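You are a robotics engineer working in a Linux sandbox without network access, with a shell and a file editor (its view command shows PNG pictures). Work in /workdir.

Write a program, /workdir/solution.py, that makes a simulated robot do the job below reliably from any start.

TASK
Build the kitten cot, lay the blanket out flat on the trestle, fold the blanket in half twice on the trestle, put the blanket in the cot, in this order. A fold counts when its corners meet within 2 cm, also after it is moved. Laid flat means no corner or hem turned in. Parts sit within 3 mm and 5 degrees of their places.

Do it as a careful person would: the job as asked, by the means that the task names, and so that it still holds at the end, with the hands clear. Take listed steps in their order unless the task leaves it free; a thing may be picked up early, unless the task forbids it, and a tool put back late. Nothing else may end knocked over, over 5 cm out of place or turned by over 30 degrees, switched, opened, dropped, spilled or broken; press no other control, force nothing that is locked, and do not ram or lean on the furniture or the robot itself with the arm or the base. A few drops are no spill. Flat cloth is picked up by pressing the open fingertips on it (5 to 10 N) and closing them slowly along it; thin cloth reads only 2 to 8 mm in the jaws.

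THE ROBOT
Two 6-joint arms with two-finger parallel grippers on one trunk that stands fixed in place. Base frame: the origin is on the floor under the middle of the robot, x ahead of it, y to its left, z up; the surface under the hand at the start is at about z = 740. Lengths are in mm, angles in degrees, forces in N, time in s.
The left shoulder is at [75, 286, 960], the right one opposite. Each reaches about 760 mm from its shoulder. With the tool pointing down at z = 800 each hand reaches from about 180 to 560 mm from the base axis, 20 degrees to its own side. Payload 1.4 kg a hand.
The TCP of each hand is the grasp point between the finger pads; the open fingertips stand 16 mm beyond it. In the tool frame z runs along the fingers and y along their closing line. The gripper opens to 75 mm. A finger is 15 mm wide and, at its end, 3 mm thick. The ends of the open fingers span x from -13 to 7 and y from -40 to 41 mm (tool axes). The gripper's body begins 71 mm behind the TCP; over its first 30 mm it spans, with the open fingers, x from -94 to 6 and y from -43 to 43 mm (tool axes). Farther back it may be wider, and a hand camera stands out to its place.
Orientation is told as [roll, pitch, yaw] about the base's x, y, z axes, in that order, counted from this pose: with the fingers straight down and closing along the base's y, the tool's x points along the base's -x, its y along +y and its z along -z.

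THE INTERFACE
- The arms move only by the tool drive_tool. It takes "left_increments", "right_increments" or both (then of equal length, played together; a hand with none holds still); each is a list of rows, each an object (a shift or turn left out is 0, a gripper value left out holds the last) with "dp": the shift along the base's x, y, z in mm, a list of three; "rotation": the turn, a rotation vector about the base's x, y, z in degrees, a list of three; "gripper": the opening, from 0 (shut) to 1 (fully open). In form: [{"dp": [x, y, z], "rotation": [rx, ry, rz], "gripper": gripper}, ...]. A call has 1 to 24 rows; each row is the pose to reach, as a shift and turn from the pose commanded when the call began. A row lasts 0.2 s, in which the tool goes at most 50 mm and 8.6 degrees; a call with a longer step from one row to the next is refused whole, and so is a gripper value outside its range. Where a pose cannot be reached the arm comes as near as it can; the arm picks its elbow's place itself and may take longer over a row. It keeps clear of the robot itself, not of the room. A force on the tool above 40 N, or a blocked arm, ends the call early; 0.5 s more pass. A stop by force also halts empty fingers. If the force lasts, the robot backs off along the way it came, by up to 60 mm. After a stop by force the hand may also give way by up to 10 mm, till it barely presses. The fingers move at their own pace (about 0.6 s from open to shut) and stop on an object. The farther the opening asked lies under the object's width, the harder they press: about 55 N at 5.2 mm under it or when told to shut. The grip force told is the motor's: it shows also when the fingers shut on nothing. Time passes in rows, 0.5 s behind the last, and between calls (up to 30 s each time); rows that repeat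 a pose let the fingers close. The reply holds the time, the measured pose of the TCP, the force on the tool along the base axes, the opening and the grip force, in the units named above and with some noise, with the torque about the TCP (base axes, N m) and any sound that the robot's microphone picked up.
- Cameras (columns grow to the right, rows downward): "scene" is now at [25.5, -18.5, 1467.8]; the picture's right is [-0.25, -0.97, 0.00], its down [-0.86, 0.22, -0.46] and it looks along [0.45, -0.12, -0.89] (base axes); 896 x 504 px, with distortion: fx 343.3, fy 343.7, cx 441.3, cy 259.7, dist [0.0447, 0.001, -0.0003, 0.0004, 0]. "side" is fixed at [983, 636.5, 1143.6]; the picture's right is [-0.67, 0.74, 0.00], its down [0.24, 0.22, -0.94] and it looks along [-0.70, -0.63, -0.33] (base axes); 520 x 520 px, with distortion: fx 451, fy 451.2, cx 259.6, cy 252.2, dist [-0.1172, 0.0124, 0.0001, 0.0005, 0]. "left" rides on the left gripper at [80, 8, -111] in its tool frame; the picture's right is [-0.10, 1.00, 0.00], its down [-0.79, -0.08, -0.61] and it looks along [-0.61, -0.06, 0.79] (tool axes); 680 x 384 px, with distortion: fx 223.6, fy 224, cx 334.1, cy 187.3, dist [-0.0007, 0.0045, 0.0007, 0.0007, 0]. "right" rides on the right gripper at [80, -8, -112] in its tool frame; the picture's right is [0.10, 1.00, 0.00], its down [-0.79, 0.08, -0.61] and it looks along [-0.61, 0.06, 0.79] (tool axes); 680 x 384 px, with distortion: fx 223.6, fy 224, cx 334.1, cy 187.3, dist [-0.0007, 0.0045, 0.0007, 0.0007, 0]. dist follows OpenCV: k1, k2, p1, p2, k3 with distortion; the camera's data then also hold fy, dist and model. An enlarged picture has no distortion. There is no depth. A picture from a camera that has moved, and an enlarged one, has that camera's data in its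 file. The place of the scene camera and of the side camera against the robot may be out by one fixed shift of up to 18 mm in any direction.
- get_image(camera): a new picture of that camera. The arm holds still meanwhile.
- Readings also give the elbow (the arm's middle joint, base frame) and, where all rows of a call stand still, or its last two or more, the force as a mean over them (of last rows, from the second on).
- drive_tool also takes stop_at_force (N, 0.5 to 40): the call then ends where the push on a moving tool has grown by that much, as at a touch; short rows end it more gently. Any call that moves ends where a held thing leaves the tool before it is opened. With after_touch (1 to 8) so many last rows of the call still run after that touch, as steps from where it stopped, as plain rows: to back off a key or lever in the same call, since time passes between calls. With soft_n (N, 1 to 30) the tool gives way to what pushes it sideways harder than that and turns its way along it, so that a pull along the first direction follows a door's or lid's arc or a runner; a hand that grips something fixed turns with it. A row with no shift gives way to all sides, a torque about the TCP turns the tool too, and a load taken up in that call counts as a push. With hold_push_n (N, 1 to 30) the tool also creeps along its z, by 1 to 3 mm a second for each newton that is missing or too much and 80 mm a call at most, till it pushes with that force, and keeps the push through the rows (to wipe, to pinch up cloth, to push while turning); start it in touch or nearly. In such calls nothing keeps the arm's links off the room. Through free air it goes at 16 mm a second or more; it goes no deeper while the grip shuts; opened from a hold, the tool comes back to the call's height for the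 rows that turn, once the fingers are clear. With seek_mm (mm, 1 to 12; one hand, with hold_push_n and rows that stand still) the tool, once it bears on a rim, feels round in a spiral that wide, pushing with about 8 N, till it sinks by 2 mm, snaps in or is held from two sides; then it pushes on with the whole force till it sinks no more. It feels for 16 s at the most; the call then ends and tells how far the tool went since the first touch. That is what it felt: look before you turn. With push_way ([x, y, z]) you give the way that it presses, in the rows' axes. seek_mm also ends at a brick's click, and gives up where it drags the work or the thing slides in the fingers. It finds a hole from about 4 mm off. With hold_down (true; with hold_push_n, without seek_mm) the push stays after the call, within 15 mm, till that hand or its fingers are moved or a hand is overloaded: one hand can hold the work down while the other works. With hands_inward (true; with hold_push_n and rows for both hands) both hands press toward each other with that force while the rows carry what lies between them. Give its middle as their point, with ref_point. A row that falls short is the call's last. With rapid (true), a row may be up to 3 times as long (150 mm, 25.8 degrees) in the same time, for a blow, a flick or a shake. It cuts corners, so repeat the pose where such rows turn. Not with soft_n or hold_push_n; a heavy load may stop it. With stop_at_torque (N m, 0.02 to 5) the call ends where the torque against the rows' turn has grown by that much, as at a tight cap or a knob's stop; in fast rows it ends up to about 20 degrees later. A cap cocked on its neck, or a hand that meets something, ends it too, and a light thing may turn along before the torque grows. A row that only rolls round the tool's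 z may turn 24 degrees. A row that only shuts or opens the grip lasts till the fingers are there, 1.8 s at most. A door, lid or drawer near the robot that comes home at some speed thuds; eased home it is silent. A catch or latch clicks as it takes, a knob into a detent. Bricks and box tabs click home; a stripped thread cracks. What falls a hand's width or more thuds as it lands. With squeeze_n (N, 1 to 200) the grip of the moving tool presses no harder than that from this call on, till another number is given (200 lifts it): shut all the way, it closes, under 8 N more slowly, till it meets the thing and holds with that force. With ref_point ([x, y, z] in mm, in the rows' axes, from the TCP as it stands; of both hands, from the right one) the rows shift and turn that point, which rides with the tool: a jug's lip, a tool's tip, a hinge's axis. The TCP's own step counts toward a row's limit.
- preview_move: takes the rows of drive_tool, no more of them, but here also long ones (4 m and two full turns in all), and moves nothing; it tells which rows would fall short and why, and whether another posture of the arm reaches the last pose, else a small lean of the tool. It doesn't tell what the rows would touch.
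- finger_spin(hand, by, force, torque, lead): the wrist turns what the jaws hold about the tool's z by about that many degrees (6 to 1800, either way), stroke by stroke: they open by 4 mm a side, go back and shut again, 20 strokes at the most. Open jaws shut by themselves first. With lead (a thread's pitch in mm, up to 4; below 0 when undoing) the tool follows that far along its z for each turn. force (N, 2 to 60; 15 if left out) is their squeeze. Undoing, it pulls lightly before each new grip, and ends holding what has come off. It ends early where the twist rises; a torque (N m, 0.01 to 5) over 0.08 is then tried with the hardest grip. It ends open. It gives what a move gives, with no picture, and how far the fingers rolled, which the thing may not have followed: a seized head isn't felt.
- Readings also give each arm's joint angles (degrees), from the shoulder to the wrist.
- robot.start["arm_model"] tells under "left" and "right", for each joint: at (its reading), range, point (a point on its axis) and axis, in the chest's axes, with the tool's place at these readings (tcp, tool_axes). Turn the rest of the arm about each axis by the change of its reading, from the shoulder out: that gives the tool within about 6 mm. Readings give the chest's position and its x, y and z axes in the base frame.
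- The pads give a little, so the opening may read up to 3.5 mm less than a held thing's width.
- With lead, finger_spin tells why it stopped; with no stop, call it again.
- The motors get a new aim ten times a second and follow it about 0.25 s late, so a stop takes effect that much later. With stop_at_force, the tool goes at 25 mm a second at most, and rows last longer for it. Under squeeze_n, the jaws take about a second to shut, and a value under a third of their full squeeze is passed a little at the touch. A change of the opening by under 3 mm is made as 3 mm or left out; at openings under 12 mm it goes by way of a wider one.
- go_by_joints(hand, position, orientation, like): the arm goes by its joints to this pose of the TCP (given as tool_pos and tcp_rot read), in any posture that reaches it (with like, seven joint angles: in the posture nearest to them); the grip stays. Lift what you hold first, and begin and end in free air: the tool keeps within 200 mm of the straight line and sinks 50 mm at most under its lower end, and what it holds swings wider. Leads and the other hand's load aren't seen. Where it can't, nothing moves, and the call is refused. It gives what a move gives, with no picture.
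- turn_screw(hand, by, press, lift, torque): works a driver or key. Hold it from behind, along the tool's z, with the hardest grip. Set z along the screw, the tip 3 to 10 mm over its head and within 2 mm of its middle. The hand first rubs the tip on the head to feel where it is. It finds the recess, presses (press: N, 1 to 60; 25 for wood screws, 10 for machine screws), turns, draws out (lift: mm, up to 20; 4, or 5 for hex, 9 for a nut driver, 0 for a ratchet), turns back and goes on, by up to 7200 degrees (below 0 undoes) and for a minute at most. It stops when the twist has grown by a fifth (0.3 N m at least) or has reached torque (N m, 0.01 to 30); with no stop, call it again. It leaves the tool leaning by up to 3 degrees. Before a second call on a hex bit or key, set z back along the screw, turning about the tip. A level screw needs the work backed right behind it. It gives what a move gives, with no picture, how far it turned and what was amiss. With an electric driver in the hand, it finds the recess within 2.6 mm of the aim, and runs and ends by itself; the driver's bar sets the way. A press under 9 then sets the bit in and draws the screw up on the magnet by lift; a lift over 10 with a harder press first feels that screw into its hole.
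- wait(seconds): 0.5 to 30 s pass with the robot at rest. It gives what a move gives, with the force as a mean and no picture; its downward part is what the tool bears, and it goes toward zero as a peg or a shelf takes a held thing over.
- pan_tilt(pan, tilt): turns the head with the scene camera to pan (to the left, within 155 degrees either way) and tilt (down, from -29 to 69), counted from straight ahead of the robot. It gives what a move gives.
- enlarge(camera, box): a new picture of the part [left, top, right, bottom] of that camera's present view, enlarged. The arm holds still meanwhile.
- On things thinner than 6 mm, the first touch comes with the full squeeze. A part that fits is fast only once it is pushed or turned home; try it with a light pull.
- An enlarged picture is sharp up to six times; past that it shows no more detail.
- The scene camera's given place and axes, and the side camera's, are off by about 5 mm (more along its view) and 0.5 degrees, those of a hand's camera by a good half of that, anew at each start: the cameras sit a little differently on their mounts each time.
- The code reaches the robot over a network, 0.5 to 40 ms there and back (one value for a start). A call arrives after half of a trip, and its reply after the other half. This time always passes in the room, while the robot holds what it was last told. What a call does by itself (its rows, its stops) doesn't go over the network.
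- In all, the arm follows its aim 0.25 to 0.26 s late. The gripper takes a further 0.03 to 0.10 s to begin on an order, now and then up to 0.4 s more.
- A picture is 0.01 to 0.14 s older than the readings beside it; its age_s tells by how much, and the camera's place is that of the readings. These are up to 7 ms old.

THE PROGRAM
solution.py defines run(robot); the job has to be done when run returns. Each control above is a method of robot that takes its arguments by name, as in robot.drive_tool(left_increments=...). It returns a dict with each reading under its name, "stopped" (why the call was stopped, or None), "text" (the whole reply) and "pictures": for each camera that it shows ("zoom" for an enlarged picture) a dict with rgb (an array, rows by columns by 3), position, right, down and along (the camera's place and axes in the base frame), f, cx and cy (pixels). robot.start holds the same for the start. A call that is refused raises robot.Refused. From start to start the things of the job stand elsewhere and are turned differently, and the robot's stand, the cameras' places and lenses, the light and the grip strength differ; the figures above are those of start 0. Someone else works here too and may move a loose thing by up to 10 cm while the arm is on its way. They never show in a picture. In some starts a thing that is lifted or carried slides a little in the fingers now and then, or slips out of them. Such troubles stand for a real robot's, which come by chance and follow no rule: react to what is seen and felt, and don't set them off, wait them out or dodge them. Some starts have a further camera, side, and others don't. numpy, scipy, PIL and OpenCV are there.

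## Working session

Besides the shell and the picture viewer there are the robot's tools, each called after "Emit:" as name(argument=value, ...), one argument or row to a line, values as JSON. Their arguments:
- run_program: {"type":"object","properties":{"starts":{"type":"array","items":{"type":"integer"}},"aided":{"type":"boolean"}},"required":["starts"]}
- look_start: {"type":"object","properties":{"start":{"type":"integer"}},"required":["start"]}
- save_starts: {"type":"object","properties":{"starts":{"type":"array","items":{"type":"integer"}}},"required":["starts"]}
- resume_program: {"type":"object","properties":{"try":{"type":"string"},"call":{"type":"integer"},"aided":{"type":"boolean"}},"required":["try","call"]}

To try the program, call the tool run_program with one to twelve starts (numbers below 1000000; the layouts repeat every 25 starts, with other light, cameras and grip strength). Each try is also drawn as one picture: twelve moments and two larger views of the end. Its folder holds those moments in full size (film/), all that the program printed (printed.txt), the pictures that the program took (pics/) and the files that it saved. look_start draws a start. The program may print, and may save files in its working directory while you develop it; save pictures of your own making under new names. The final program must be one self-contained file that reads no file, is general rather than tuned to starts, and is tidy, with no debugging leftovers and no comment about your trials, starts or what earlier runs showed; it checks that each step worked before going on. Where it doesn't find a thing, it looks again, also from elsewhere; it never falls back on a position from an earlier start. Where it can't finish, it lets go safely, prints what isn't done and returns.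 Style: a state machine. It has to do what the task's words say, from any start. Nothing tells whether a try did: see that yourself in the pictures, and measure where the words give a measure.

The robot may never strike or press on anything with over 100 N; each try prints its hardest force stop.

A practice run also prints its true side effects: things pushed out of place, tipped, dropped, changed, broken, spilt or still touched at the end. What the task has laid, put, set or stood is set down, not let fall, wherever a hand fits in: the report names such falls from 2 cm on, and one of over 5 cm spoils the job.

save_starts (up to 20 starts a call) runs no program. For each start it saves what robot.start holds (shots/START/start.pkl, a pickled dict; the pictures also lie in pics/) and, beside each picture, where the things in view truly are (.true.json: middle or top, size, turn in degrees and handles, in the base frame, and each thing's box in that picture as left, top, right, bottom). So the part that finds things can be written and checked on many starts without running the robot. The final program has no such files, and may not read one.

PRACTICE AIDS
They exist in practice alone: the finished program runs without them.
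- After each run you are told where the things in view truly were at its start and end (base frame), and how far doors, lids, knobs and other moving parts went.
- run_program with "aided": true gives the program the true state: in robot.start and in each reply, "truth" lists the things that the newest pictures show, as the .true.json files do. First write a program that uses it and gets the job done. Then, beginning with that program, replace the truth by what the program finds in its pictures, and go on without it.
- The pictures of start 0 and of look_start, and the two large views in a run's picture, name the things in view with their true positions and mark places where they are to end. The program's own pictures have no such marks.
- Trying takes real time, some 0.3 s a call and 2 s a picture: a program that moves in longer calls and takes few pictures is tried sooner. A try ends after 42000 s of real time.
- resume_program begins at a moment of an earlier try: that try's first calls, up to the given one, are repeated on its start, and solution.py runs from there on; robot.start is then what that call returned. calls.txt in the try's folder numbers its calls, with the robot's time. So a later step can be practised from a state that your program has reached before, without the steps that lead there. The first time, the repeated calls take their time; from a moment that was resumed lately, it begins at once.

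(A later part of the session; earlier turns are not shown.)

View /tmp/m.png

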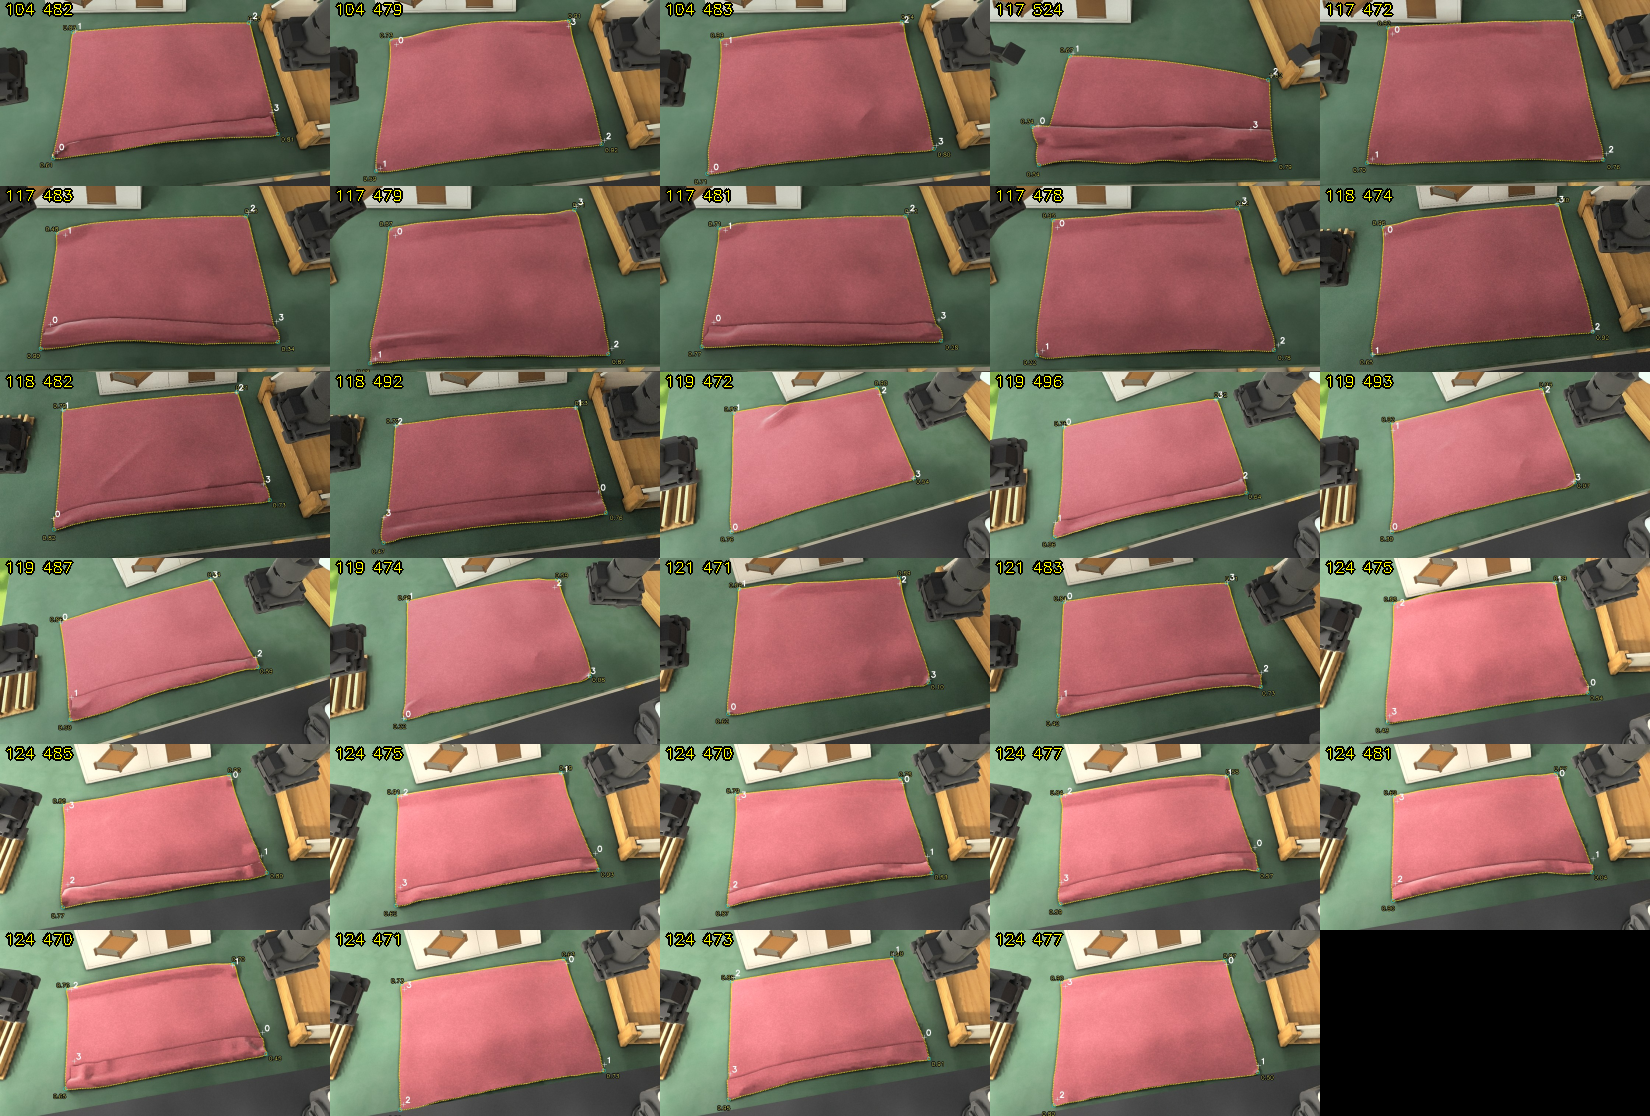

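```bash
cd /workdir; sed -n 1,20p src/d_rig.py; sed -n 76,226p src/d_rig.py; sed -n 243,260p src/d_rig.py
```

```text
# ---------------------------------------------------------------- the robot

class Trouble(Exception):
    """A step did not work out."""


class Stopped(Trouble):
    """The robot ended a move early."""


class Unseen(Trouble):
    """A thing was not found in the pictures."""


class Calibration:
    """How an arm's readings differ from where it is: a shift, and a zero and a gain for each joint."""

    SPREAD = np.r_[12, 12, 6, 0.5, 0.5, 0.5, 3, 3, 3, np.full(6, 0.008)]

    def balls(self, hand):
        return arm_balls(hand, self.posture(hand), self.opening[hand], self.load[hand])

    def lean(self, hand, force):
        """The added bias with which the soft joints push with a force at the fingertips."""
        tips = tip(tool_pose(hand, self.posture(hand) + np.r_[np.zeros((1, 6)), 0.1 * np.eye(6)]))
        return np.degrees((tips[1:] - tips[0]) / np.radians(0.1) @ force / self.STIFFNESS)

    def play(self, paths, grips=None, pace=1.0, bias=None, rows=1, more=False, **options):
        """Plays joint paths of equal length together, easing in and out.

        grips gives a hand's opening, or its openings spread over the move; bias the joint angles
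        by which the command is to lie past the path's end. With more, the move goes out with the next one.
        """
        bias = {hand: (bias or {}).get(hand, self.bias[hand]) for hand in paths}
        motor, effort = {}, 1e-6
        for hand, path in paths.items():
            aims = solve_arm(hand, self.calibration[hand].told(path))[0]
            first = solve_arm(hand, self.command[hand])[0] - aims[0]
            motor[hand] = np.clip(aims + np.linspace(first, bias[hand], len(path)), *MOTOR_RANGE[hand].T)
            poses = tool_pose(hand, motor[hand])
            turns = Rotation.from_matrix(poses[1:, :3, :3] @ poses[:-1, :3, :3].swapaxes(1, 2)).magnitude()
            effort = np.maximum.reduce([effort + 0 * turns, np.degrees(turns) / self.ROW_DEGREES,
                                        norm(np.diff(poses[:, :3, 3], axis=0)) / self.ROW_MM / pace,
                                        np.abs(np.diff(motor[hand], axis=0)).max(1) / 12.0])
        spent = np.r_[0, np.cumsum(effort)]
        rows = max(rows, int(np.ceil(spent[-1] + min(2.0, 1.5 * np.sqrt(spent[-1])))))
        speeds = np.minimum(np.minimum(np.arange(1, rows + 1), np.arange(rows, 0, -1)), 3)
        while spent[-1] * speeds.max() / speeds.sum() > 1:
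            speeds = np.insert(speeds, len(speeds) // 2, speeds.max())
        marks = spent[-1] * np.cumsum(speeds) / speeds.sum()
        rows = [{} for _ in marks]
        for hand, path in paths.items():
            track = tool_pose(hand, np.stack([np.interp(marks, spent, q) for q in motor[hand].T], 1))
            grip = np.ravel((grips or {}).get(hand, self.opening[hand]))
            openings = np.interp(np.linspace(0, 1, len(marks) + 1)[1:], np.linspace(0, 1, len(grip)), grip)
            for row, pose, opening in zip(rows, track, openings):
                row[hand] = pose, opening
            self.command[hand], self.opening[hand] = rows[-1][hand]
            self.goal[hand], self.bias[hand] = tool_pose(hand, path[-1]), bias[hand]
        self.queue += rows
        while self.queue and not more:
            self._send(options)

    def _send(self, options):
        rows, self.queue = self.queue[:self.ROWS], self.queue[self.ROWS:]
        hands = [hand for hand in HANDS if any(hand in row for row in rows)]
        increments = {}
        for hand in hands:
            start, step = self.sent[hand], {"dp": [0, 0, 0]}
            for row in rows:
                if hand in row:
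                    pose, opening = row[hand]
                    step = {"dp": (pose[:3, 3] - start[:3, 3]).round(3).tolist(),
                            "rotation": turn_vector(pose[:3, :3] @ start[:3, :3].T).round(3).tolist(),
                            "gripper": float(np.clip(opening / 75.0, 0, 1))}
                    self.sent[hand] = pose
                increments.setdefault(hand + "_increments", []).append(step)
        try:
            self.reading = self.robot.drive_tool(**increments, **options)
            stop = self.reading["stopped"]
        except self.robot.Refused as refusal:
            stop = "a move was refused: %s" % refusal
        if stop or "out of reach" in self.reading["text"]:
            self.queue = []
            for hand in HANDS:
                self.stand(hand)
            raise Stopped(stop or "a pose was out of reach")

    def stand(self, hand):
        """Commands a hand to where it is, so that its command is known again after a stop."""
        pose, reading = self.told(hand), self.reading
        with contextlib.suppress(self.robot.Refused):
            self.reading = self.robot.go_by_joints(hand=hand, position=reading[hand + "_tool_pos"],
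                                                   orientation=reading[hand + "_tcp_rot"], like=reading[hand + "_joint angles"])
        trace("stand", hand, self.reading is not reading, apart(pose, self.told(hand)))
        self.sent[hand] = self.command[hand] = pose
        self.goal[hand], self.bias[hand] = tool_pose(hand, self.calibration[hand].joints(pose)), np.zeros(6)
        self.opening[hand] = self.gap(hand) * (self.reading[hand + "_grasp_force"] < 10)

    def move(self, goals, grips=None, **options):
        """Moves hands in straight lines, each to a pose or through equally many poses."""
        self.play({hand: solve_arm(hand, dense([self.goal[hand], *np.reshape(goal, (-1, 4, 4))]))[0]
                   for hand, goal in goals.items()}, grips, **options)

    def stay(self, hands, grips=None, **options):
        self.move({hand: self.goal[hand] for hand in hands}, grips, **options)

    def sag(self, hands, share=1.0):
        """The bias that takes out what leaves the hands off their goals."""
        return {hand: np.clip(self.bias[hand] + share * (self.posture(hand) - self.joints(hand)),
                              -MOST_BIAS, MOST_BIAS) for hand in hands}

    def settle(self, hands, tolerance=2.0, rounds=3):
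        probes = np.array([(0, 0, 16), (60, 0, 0), (0, 60, 0)])
        for _ in range(rounds):
            off = [hand for hand in hands
                   if norm(apply(self.goal[hand], probes) - apply(self.pose(hand), probes)).max() > tolerance]
            if off:
                self.stay(off, bias=self.sag(off))

    def detours(self, hand, start, end):
        """Pairs of postures to pass on the way: the straight way first, then ever wider ones."""
        rng, thirds, ends = np.random.default_rng(0), np.linspace(start, end, 4)[1:3], tool_pose(hand, np.array([start, end]))
        yield thirds
        for attempt in range(1, 300):
            lift = np.array([0, -1, -0.3, 0, 0, 0]) * min(attempt, 4) * 6
            stray = (rng.normal(size=6) + 0.5 * rng.normal(size=(2, 6))) * min(max(attempt - 4, 0) ** 0.7 * 2, 40)
            stops = np.clip(thirds + lift + stray, *(MOTOR_RANGE[hand] + (6, -6)).T)
            yield stops
            aside = shift(rng.normal((0, 0, 40), min(30 + 2 * attempt, 110), (2, 3)))
            joints, slack = self.solve(hand, aside @ ends @ shift(-50 * EZ))
            yield np.where(slack[:, None] > 5, joints, stops)

    def route(self, hand, end, boxes, opening, margin):
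        """A clear joint path to a posture; None if there is none."""
        start, other = self.posture(hand), self.balls(OTHER[hand])

        def room(path):
            balls = arm_balls(hand, path, opening, self.load[hand])
            return np.minimum(clearance(balls, boxes), between(balls, other) - 14)

        shares = np.linspace(0, 1, 49)
        ends = np.minimum(room(np.array([start, end])) - 2, margin)
        needed = np.interp(shares, [0, 0.25, 0.75, 1], [ends[0], margin, margin, ends[1]])
        if between(arm_balls(hand, end, opening), other) < -15:
            return None
        for stops in self.detours(hand, start, end):
            path = np.stack([np.interp(shares, np.linspace(0, 1, 4), q) for q in np.r_[[start], stops, [end]].T], 1)
            wrists = arm_points(hand, path)[0][:, 3] - ARM_BASE[hand]
            ahead = wrists[:, 0] * np.cos(np.radians(path[:, 0])) + wrists[:, 1] * np.sin(np.radians(path[:, 0]))
            if ahead.min() > min(80, ahead[0] - 1, ahead[-1] - 1) and (room(path) >= needed).all():
                return path
        return None if margin < 15 else self.route(hand, end, boxes, opening, margin / 2)

    def travel(self, goals, boxes, grips=None, **options):
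        """Takes hands through free air to poses, together where their ways are clear of each other."""
        openings = {**self.opening, **(grips or {})}
        paths = {hand: self.route(hand, solve_arm(hand, pose)[0], boxes, openings[hand], 26) for hand, pose in goals.items()}
        paths = {hand: path for hand, path in paths.items() if path is not None}
        if not paths:
            raise Trouble("no clear way for the arm")
        if len(paths) == 2:
            gaps = between(*(arm_balls(hand, paths[hand], 75, self.load[hand]) for hand in HANDS))
            if gaps.min() < min(35, gaps[0] - 2, gaps[-1] - 2):
                paths.popitem()
        self.play(paths, grips, bias=unbiased(hand for hand in paths if not len(self.load[hand])), **options)
        if len(paths) < len(goals):
            self.travel({hand: pose for hand, pose in goals.items() if hand not in paths}, boxes, grips, **options)

def unbiased(hands):
    return {hand: np.zeros(6) for hand in hands}


def dense(poses, steps=8):
    """Tool poses between the given ones, with the fingertips going in straight lines."""
    ends = np.asarray(poses) @ shift(TIP)
    between_them = [blend(a, b, (i + 1) / steps) for a, b in zip(ends, ends[1:]) for i in range(steps)]
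    return np.array([ends[0]] + between_them) @ shift(-TIP)
```

```bash
cd /workdir && wc -l src/*.py && cat src/a_base.py src/d_rig.py
```

```text
   207 src/a_base.py
   222 src/b_shapes.py
    81 src/c_room.py
   251 src/d_rig.py
   458 src/e_survey.py
   114 src/f_reach.py
   486 src/g_build.py
   392 src/h_cloth.py
   263 src/i_fold.py
   218 src/j_job.py
  2692 total
"""Builds the kitten cot, spreads the blanket, folds it twice and lays it in the cot."""
import contextlib
import enum
import itertools

import cv2
import numpy as np
from scipy import ndimage, optimize
from scipy.spatial.transform import Rotation

HANDS = ("left", "right")
SIDE = {"left": 1.0, "right": -1.0}
OTHER = {"left": "right", "right": "left"}
EX, EY, EZ = np.eye(3)
TABLE_Z = 740.0


# ---------------------------------------------------------------- geometry

def unit(v):
    v = np.asarray(v, float)
    return v / np.maximum(np.linalg.norm(v, axis=-1, keepdims=True), 1e-12)


def norm(v):
    return np.linalg.norm(v, axis=-1)


def turn(axis, degrees=1.0):
    return Rotation.from_rotvec(np.radians(degrees) * np.asarray(axis, float)).as_matrix()


def turn_vector(rotation):
    return np.degrees(Rotation.from_matrix(rotation).as_rotvec())


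def frame(rotation=np.eye(3), origin=(0, 0, 0)):
    pose = np.zeros(np.broadcast_shapes(np.shape(rotation)[:-2], np.shape(origin)[:-1]) + (4, 4))
    pose[..., :3, :3], pose[..., :3, 3], pose[..., 3, 3] = rotation, origin, 1.0
    return pose


def shift(x, y=None, z=None):
    return frame(origin=x if y is None else (x, y, z))


def inverse(pose):
    return frame(pose[:3, :3].T, -pose[:3, :3].T @ pose[:3, 3])


def apply(pose, points):
    """Carries points by one pose, or by each pose of a stack."""
    origin = pose[:3, 3] if pose.ndim == 2 else pose[..., None, :3, 3]
    return np.asarray(points, float) @ np.swapaxes(pose[..., :3, :3], -1, -2) + origin


def blend(a, b, share):
    rotation = turn(turn_vector(b[:3, :3] @ a[:3, :3].T), share) @ a[:3, :3]
    return frame(rotation, a[:3, 3] + share * (b[:3, 3] - a[:3, 3]))


def apart(a, b):
    """Distance (mm) and angle (degrees) between two poses."""
    return norm(a[:3, 3] - b[:3, 3]), norm(turn_vector(a[:3, :3] @ b[:3, :3].T))


def heading(v):
    return np.degrees(np.arctan2(v[1], v[0]))


def toward(degrees):
    return np.array([np.cos(np.radians(degrees)), np.sin(np.radians(degrees)), 0.0])


def wrap(degrees):
    return (degrees + 180.0) % 360.0 - 180.0


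def at_height(point, z):
    return np.array([point[0], point[1], z], float)


# ---------------------------------------------------------------- arm kinematics

DOWN = np.diag([-1.0, 1.0, -1.0])
ARM_BASE = {hand: np.array([60.0, 300.0 * SIDE[hand], 960.0]) for hand in HANDS}
SHOULDER, UPPER_ARM, FOREARM, WRIST = 20.0, 264.0, np.hypot(245.0, 60.0), 74.0
FOREARM_KINK = np.degrees(np.arctan2(60.0, 245.0))
WRIST_TO_TCP, TIP = np.array([44.0, 0.0, 166.3]), np.array([0.0, 0.0, 15.5])
JOINT_RANGE = {
    "left": np.array([[-173, 148], [-88, 118], [2, 175], [-88, 88], [-88, 88], [-118, 118.0]]),
    "right": np.array([[-148, 173], [-88, 118], [2, 175], [-88, 88], [-88, 88], [-118, 118.0]]),
}
MOTOR_RANGE = {hand: limits + [(1, -1), (1, -1), (18, -1), (1, -1), (1, -1), (1, -1)]
               for hand, limits in JOINT_RANGE.items()}
MOST_BIAS = np.array([3.0, 4.0, 4.0, 9.0, 9.0, 12.0])


def about(axis, angles):
    """Rotations about one of the three axes, for an array of angles in radians."""
    i, j = (axis + 1) % 3, (axis + 2) % 3
    matrices = np.zeros(np.shape(angles) + (3, 3))
    matrices[..., axis, axis] = 1.0
    matrices[..., i, i] = matrices[..., j, j] = np.cos(angles)
    matrices[..., j, i], matrices[..., i, j] = np.sin(angles), -np.sin(angles)
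    return matrices


def arm_points(hand, joints):
    """Shoulder, elbow and the two wrist joints, and the tool's pose, for one posture or many."""
    swing, shoulder, elbow, wrist, bend, roll = np.moveaxis(np.radians(joints), -1, 0)
    plane = about(2, swing)
    points = [ARM_BASE[hand] + SHOULDER * plane[..., 0]]
    for length, angle in ((UPPER_ARM, shoulder), (FOREARM, shoulder + elbow - np.radians(FOREARM_KINK)),
                          (WRIST, shoulder + elbow + wrist)):
        points.append(points[-1] + length * (plane @ about(1, angle))[..., 2])
    rotation = plane @ about(1, shoulder + elbow + wrist - np.pi) @ about(0, bend) @ about(2, roll) @ DOWN
    return np.stack(points, -2), frame(rotation, points[-1] + rotation @ WRIST_TO_TCP)


def tool_pose(hand, joints):
    return arm_points(hand, joints)[1]


def tip(poses):
    return poses[..., :3, 3] + poses[..., :3, :3] @ TIP


def solve_arm(hand, poses):
    """Joint angles for one tool pose or many, and the slack (degrees) to the nearest limit."""
    rotation = poses[..., :3, :3]
    x, y, z = np.moveaxis(poses[..., :3, 3] - rotation @ WRIST_TO_TCP - ARM_BASE[hand], -1, 0)
    swing = np.arctan2(y, x)
    c, s = np.cos(swing)[..., None], np.sin(swing)[..., None]
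    m = rotation @ DOWN
    ahead, across = c * m[..., 0, :] + s * m[..., 1, :], c * m[..., 1, :] - s * m[..., 0, :]
    pitch = np.arctan2(ahead[..., 2], m[..., 2, 2])
    bend = -np.arcsin(np.clip(across[..., 2], -1, 1))
    roll = np.arctan2(across[..., 0], across[..., 1])
    out, up = np.hypot(x, y) - SHOULDER + WRIST * np.sin(pitch), z + WRIST * np.cos(pitch)
    span = np.hypot(out, up)
    knee = np.arccos(np.clip((span ** 2 - UPPER_ARM ** 2 - FOREARM ** 2) / (2 * UPPER_ARM * FOREARM), -1, 1))
    shoulder = np.arctan2(out, up) - np.arctan2(FOREARM * np.sin(knee), UPPER_ARM + FOREARM * np.cos(knee))
    elbow = knee + np.radians(FOREARM_KINK)
    joints = np.degrees(np.stack([swing, shoulder, elbow, pitch + np.pi - shoulder - elbow, bend, roll], -1))
    limits = JOINT_RANGE[hand]
    slack = np.minimum(joints - limits[:, 0], limits[:, 1] - joints).min(-1)
    return joints, np.minimum(slack, (UPPER_ARM + FOREARM - span) / 2.0)


# ---------------------------------------------------------------- pictures

class Picture:
    """A picture with its camera: maps between pixels and the base frame."""

    def __init__(self, data, gains=(1.0, 1.0, 1.0), correction=np.eye(4)):
        self.rgb = np.asarray(data["rgb"], np.float32) * np.float32(gains)
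        axes = Rotation.from_matrix(np.array([data["right"], data["down"], data["along"]]).T)
        self.pose = correction @ frame(axes.as_matrix(), data["position"])
        self.focal = np.array([data["f"], data.get("fy", data["f"])], float)
        self.middle = np.array([data["cx"], data["cy"]], float)
        self.lens = np.array(data.get("dist", np.zeros(5)), float)
        self.size = np.array(self.rgb.shape[1::-1])
        self.hidden = np.zeros(self.rgb.shape[:2], bool)

    @property
    def eye(self):
        return self.pose[:3, 3]

    def _distort(self, p):
        k1, k2, p1, p2, k3 = self.lens
        x, y = p[..., 0], p[..., 1]
        r2 = x * x + y * y
        gain = 1 + r2 * (k1 + r2 * (k2 + r2 * k3))
        return np.stack([x * gain + 2 * p1 * x * y + p2 * (r2 + 2 * x * x),
                         y * gain + 2 * p2 * x * y + p1 * (r2 + 2 * y * y)], -1)

    def pixels(self, points):
        local = (np.asarray(points, float) - self.eye) @ self.pose[:3, :3]
        flat = local[..., :2] / np.maximum(local[..., 2], 0.2 * norm(local[..., :2]) + 1e-6)[..., None]
        return (self._distort(flat) if self.lens.any() else flat) * self.focal + self.middle

    def rays(self, pixels):
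        seen = flat = (np.asarray(pixels, float) - self.middle) / self.focal
        for _ in range(8 if self.lens.any() else 0):
            flat = flat + 0.9 * (seen - self._distort(flat))
        return unit(np.concatenate([flat, np.ones(flat.shape[:-1] + (1,))], -1) @ self.pose[:3, :3].T)

    def on_level(self, pixels, z):
        rays = self.rays(pixels)
        return self.eye + rays * ((z - self.eye[2]) / np.minimum(rays[..., 2], -1e-3))[..., None]

    def raised(self, points, z):
        """The points at a height that look the same as the given ones."""
        return self.on_level(self.pixels(points), z)

    def shows(self, pixels, margin=0):
        return np.all((pixels >= margin) & (pixels <= self.size - 1 - margin), -1)


def sample(image, pixels):
    """Values of an image at fractional pixels of any shape; zero outside."""
    flat = np.asarray(pixels, np.float32).reshape(-1, 2)
    count = len(flat)
    flat = np.concatenate([flat, np.zeros((1024 - count % 1024, 2), np.float32)]).reshape(-1, 1024, 2)
    values = cv2.remap(image, flat, None, cv2.INTER_LINEAR)
    return values.reshape((-1,) + image.shape[2:])[:count].reshape(np.shape(pixels)[:-1] + image.shape[2:])


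# ---------------------------------------------------------------- the robot

class Trouble(Exception):
    """A step did not work out."""


class Stopped(Trouble):
    """The robot ended a move early."""


class Unseen(Trouble):
    """A thing was not found in the pictures."""


class Calibration:
    """How an arm's readings differ from where it is: a shift, and a zero and a gain for each joint."""

    SPREAD = np.r_[12, 12, 6, 0.5, 0.5, 0.5, 3, 3, 3, np.full(6, 0.008)]
    MIDDLE = np.array([0, 30, 90, 40, 0, 0])

    def __init__(self, hand, values=np.zeros(15)):
        self.hand, self.values = hand, values

    def _error(self, joints):
        return self.values[3:9] + self.values[9:] * (joints - self.MIDDLE)

    def joints(self, told):
        joints = solve_arm(self.hand, shift(self.values[:3]) @ told)[0]
        return joints + self._error(joints)

    def told(self, joints):
        return shift(-self.values[:3]) @ tool_pose(self.hand, joints - self._error(joints))


class Rig:
    """Moves the arms to absolute poses and takes pictures, both corrected by what it has measured."""

    ROW_MM, ROW_DEGREES, ROWS = 46.0, 7.8, 24
    STIFFNESS = np.array([80.0, 80.0, 80.0, 10.0, 10.0, 10.0]) * 1000

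    def __init__(self, robot):
        self.robot = robot
        self.reading = robot.start
        self.calibration = {hand: Calibration(hand) for hand in HANDS}
        self.bias = unbiased(HANDS)
        self.command = {hand: self.told(hand) for hand in HANDS}
        self.sent, self.goal, self.queue = dict(self.command), dict(self.command), []
        self.opening = {hand: self.gap(hand) for hand in HANDS}
        self.load = {hand: () for hand in HANDS}
        self.gains, self.correction = np.ones(3), np.eye(4)
        self.view = Picture(robot.start["pictures"]["scene"])
        self.hand_views = {hand: Picture(robot.start["pictures"][hand], correction=inverse(self.told(hand)))
                           for hand in HANDS}

    def told(self, hand):
        rotation = Rotation.from_euler("xyz", self.reading[hand + "_tcp_rot"], True).as_matrix()
        return frame(rotation @ DOWN, self.reading[hand + "_tool_pos"])

    def solve(self, hand, poses):
        joints, slack = solve_arm(hand, poses)
        return joints, np.minimum(slack, solve_arm(hand, self.calibration[hand].told(joints))[1])

    def joints(self, hand):
        return self.calibration[hand].joints(self.told(hand))

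    def pose(self, hand):
        return tool_pose(hand, self.joints(hand))

    def gap(self, hand):
        return self.reading[hand + "_finger_gap"]

    def posture(self, hand):
        return solve_arm(hand, self.goal[hand])[0]

    def balls(self, hand):
        return arm_balls(hand, self.posture(hand), self.opening[hand], self.load[hand])

    def lean(self, hand, force):
        """The added bias with which the soft joints push with a force at the fingertips."""
        tips = tip(tool_pose(hand, self.posture(hand) + np.r_[np.zeros((1, 6)), 0.1 * np.eye(6)]))
        return np.degrees((tips[1:] - tips[0]) / np.radians(0.1) @ force / self.STIFFNESS)

    def play(self, paths, grips=None, pace=1.0, bias=None, rows=1, more=False, **options):
        """Plays joint paths of equal length together, easing in and out.

        grips gives a hand's opening, or its openings spread over the move; bias the joint angles
        by which the command is to lie past the path's end. With more, the move goes out with the next one.
        """
        bias = {hand: (bias or {}).get(hand, self.bias[hand]) for hand in paths}
        motor, effort = {}, 1e-6
        for hand, path in paths.items():
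            aims = solve_arm(hand, self.calibration[hand].told(path))[0]
            first = solve_arm(hand, self.command[hand])[0] - aims[0]
            motor[hand] = np.clip(aims + np.linspace(first, bias[hand], len(path)), *MOTOR_RANGE[hand].T)
            poses = tool_pose(hand, motor[hand])
            turns = Rotation.from_matrix(poses[1:, :3, :3] @ poses[:-1, :3, :3].swapaxes(1, 2)).magnitude()
            effort = np.maximum.reduce([effort + 0 * turns, np.degrees(turns) / self.ROW_DEGREES,
                                        norm(np.diff(poses[:, :3, 3], axis=0)) / self.ROW_MM / pace,
                                        np.abs(np.diff(motor[hand], axis=0)).max(1) / 12.0])
        spent = np.r_[0, np.cumsum(effort)]
        rows = max(rows, int(np.ceil(spent[-1] + min(2.0, 1.5 * np.sqrt(spent[-1])))))
        speeds = np.minimum(np.minimum(np.arange(1, rows + 1), np.arange(rows, 0, -1)), 3)
        while spent[-1] * speeds.max() / speeds.sum() > 1:
            speeds = np.insert(speeds, len(speeds) // 2, speeds.max())
        marks = spent[-1] * np.cumsum(speeds) / speeds.sum()
        rows = [{} for _ in marks]
        for hand, path in paths.items():
            track = tool_pose(hand, np.stack([np.interp(marks, spent, q) for q in motor[hand].T], 1))
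            grip = np.ravel((grips or {}).get(hand, self.opening[hand]))
            openings = np.interp(np.linspace(0, 1, len(marks) + 1)[1:], np.linspace(0, 1, len(grip)), grip)
            for row, pose, opening in zip(rows, track, openings):
                row[hand] = pose, opening
            self.command[hand], self.opening[hand] = rows[-1][hand]
            self.goal[hand], self.bias[hand] = tool_pose(hand, path[-1]), bias[hand]
        self.queue += rows
        while self.queue and not more:
            self._send(options)

    def _send(self, options):
        rows, self.queue = self.queue[:self.ROWS], self.queue[self.ROWS:]
        hands = [hand for hand in HANDS if any(hand in row for row in rows)]
        increments = {}
        for hand in hands:
            start, step = self.sent[hand], {"dp": [0, 0, 0]}
            for row in rows:
                if hand in row:
                    pose, opening = row[hand]
                    step = {"dp": (pose[:3, 3] - start[:3, 3]).round(3).tolist(),
                            "rotation": turn_vector(pose[:3, :3] @ start[:3, :3].T).round(3).tolist(),
                            "gripper": float(np.clip(opening / 75.0, 0, 1))}
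                    self.sent[hand] = pose
                increments.setdefault(hand + "_increments", []).append(step)
        try:
            self.reading = self.robot.drive_tool(**increments, **options)
            stop = self.reading["stopped"]
        except self.robot.Refused as refusal:
            stop = "a move was refused: %s" % refusal
        if stop or "out of reach" in self.reading["text"]:
            self.queue = []
            for hand in HANDS:
                self.stand(hand)
            raise Stopped(stop or "a pose was out of reach")

    def stand(self, hand):
        """Commands a hand to where it is, so that its command is known again after a stop."""
        pose, reading = self.told(hand), self.reading
        with contextlib.suppress(self.robot.Refused):
            self.reading = self.robot.go_by_joints(hand=hand, position=reading[hand + "_tool_pos"],
                                                   orientation=reading[hand + "_tcp_rot"], like=reading[hand + "_joint angles"])
        trace("stand", hand, self.reading is not reading, apart(pose, self.told(hand)))
        self.sent[hand] = self.command[hand] = pose
        self.goal[hand], self.bias[hand] = tool_pose(hand, self.calibration[hand].joints(pose)), np.zeros(6)
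        self.opening[hand] = self.gap(hand) * (self.reading[hand + "_grasp_force"] < 10)

    def move(self, goals, grips=None, **options):
        """Moves hands in straight lines, each to a pose or through equally many poses."""
        self.play({hand: solve_arm(hand, dense([self.goal[hand], *np.reshape(goal, (-1, 4, 4))]))[0]
                   for hand, goal in goals.items()}, grips, **options)

    def stay(self, hands, grips=None, **options):
        self.move({hand: self.goal[hand] for hand in hands}, grips, **options)

    def sag(self, hands, share=1.0):
        """The bias that takes out what leaves the hands off their goals."""
        return {hand: np.clip(self.bias[hand] + share * (self.posture(hand) - self.joints(hand)),
                              -MOST_BIAS, MOST_BIAS) for hand in hands}

    def settle(self, hands, tolerance=2.0, rounds=3):
        probes = np.array([(0, 0, 16), (60, 0, 0), (0, 60, 0)])
        for _ in range(rounds):
            off = [hand for hand in hands
                   if norm(apply(self.goal[hand], probes) - apply(self.pose(hand), probes)).max() > tolerance]
            if off:
                self.stay(off, bias=self.sag(off))

    def detours(self, hand, start, end):
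        """Pairs of postures to pass on the way: the straight way first, then ever wider ones."""
        rng, thirds, ends = np.random.default_rng(0), np.linspace(start, end, 4)[1:3], tool_pose(hand, np.array([start, end]))
        yield thirds
        for attempt in range(1, 300):
            lift = np.array([0, -1, -0.3, 0, 0, 0]) * min(attempt, 4) * 6
            stray = (rng.normal(size=6) + 0.5 * rng.normal(size=(2, 6))) * min(max(attempt - 4, 0) ** 0.7 * 2, 40)
            stops = np.clip(thirds + lift + stray, *(MOTOR_RANGE[hand] + (6, -6)).T)
            yield stops
            aside = shift(rng.normal((0, 0, 40), min(30 + 2 * attempt, 110), (2, 3)))
            joints, slack = self.solve(hand, aside @ ends @ shift(-50 * EZ))
            yield np.where(slack[:, None] > 5, joints, stops)

    def route(self, hand, end, boxes, opening, margin):
        """A clear joint path to a posture; None if there is none."""
        start, other = self.posture(hand), self.balls(OTHER[hand])

        def room(path):
            balls = arm_balls(hand, path, opening, self.load[hand])
            return np.minimum(clearance(balls, boxes), between(balls, other) - 14)

        shares = np.linspace(0, 1, 49)
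        ends = np.minimum(room(np.array([start, end])) - 2, margin)
        needed = np.interp(shares, [0, 0.25, 0.75, 1], [ends[0], margin, margin, ends[1]])
        if between(arm_balls(hand, end, opening), other) < -15:
            return None
        for stops in self.detours(hand, start, end):
            path = np.stack([np.interp(shares, np.linspace(0, 1, 4), q) for q in np.r_[[start], stops, [end]].T], 1)
            wrists = arm_points(hand, path)[0][:, 3] - ARM_BASE[hand]
            ahead = wrists[:, 0] * np.cos(np.radians(path[:, 0])) + wrists[:, 1] * np.sin(np.radians(path[:, 0]))
            if ahead.min() > min(80, ahead[0] - 1, ahead[-1] - 1) and (room(path) >= needed).all():
                return path
        return None if margin < 15 else self.route(hand, end, boxes, opening, margin / 2)

    def travel(self, goals, boxes, grips=None, **options):
        """Takes hands through free air to poses, together where their ways are clear of each other."""
        openings = {**self.opening, **(grips or {})}
        paths = {hand: self.route(hand, solve_arm(hand, pose)[0], boxes, openings[hand], 26) for hand, pose in goals.items()}
        paths = {hand: path for hand, path in paths.items() if path is not None}
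        if not paths:
            raise Trouble("no clear way for the arm")
        if len(paths) == 2:
            gaps = between(*(arm_balls(hand, paths[hand], 75, self.load[hand]) for hand in HANDS))
            if gaps.min() < min(35, gaps[0] - 2, gaps[-1] - 2):
                paths.popitem()
        self.play(paths, grips, bias=unbiased(hand for hand in paths if not len(self.load[hand])), **options)
        if len(paths) < len(goals):
            self.travel({hand: pose for hand, pose in goals.items() if hand not in paths}, boxes, grips, **options)

    def look(self):
        self.view = Picture(self.robot.get_image(camera="scene")["pictures"]["scene"], self.gains, self.correction)
        return self.view

    def close_up(self, points, margin=4, camera="scene"):
        view, gains, correction = self.view, self.gains, self.correction
        if camera in HANDS:
            view, gains, correction = self.hand_views[camera], 1.0, self.pose(camera) @ inverse(self.told(camera))
            points = apply(inverse(self.pose(camera)), points)
        pixels = view.pixels(points)
        low = np.clip(pixels.min(0) - margin, 0, view.size - 20)
        high = np.clip(pixels.max(0) + margin, low + 20, view.size)
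        reply = self.robot.enlarge(camera=camera, box=[int(v) for v in np.r_[low, high]])
        return Picture(reply["pictures"]["zoom"], gains, correction)


def unbiased(hands):
    return {hand: np.zeros(6) for hand in hands}


def dense(poses, steps=8):
    """Tool poses between the given ones, with the fingertips going in straight lines."""
    ends = np.asarray(poses) @ shift(TIP)
    between_them = [blend(a, b, (i + 1) / steps) for a, b in zip(ends, ends[1:]) for i in range(steps)]
    return np.array([ends[0]] + between_them) @ shift(-TIP)
```

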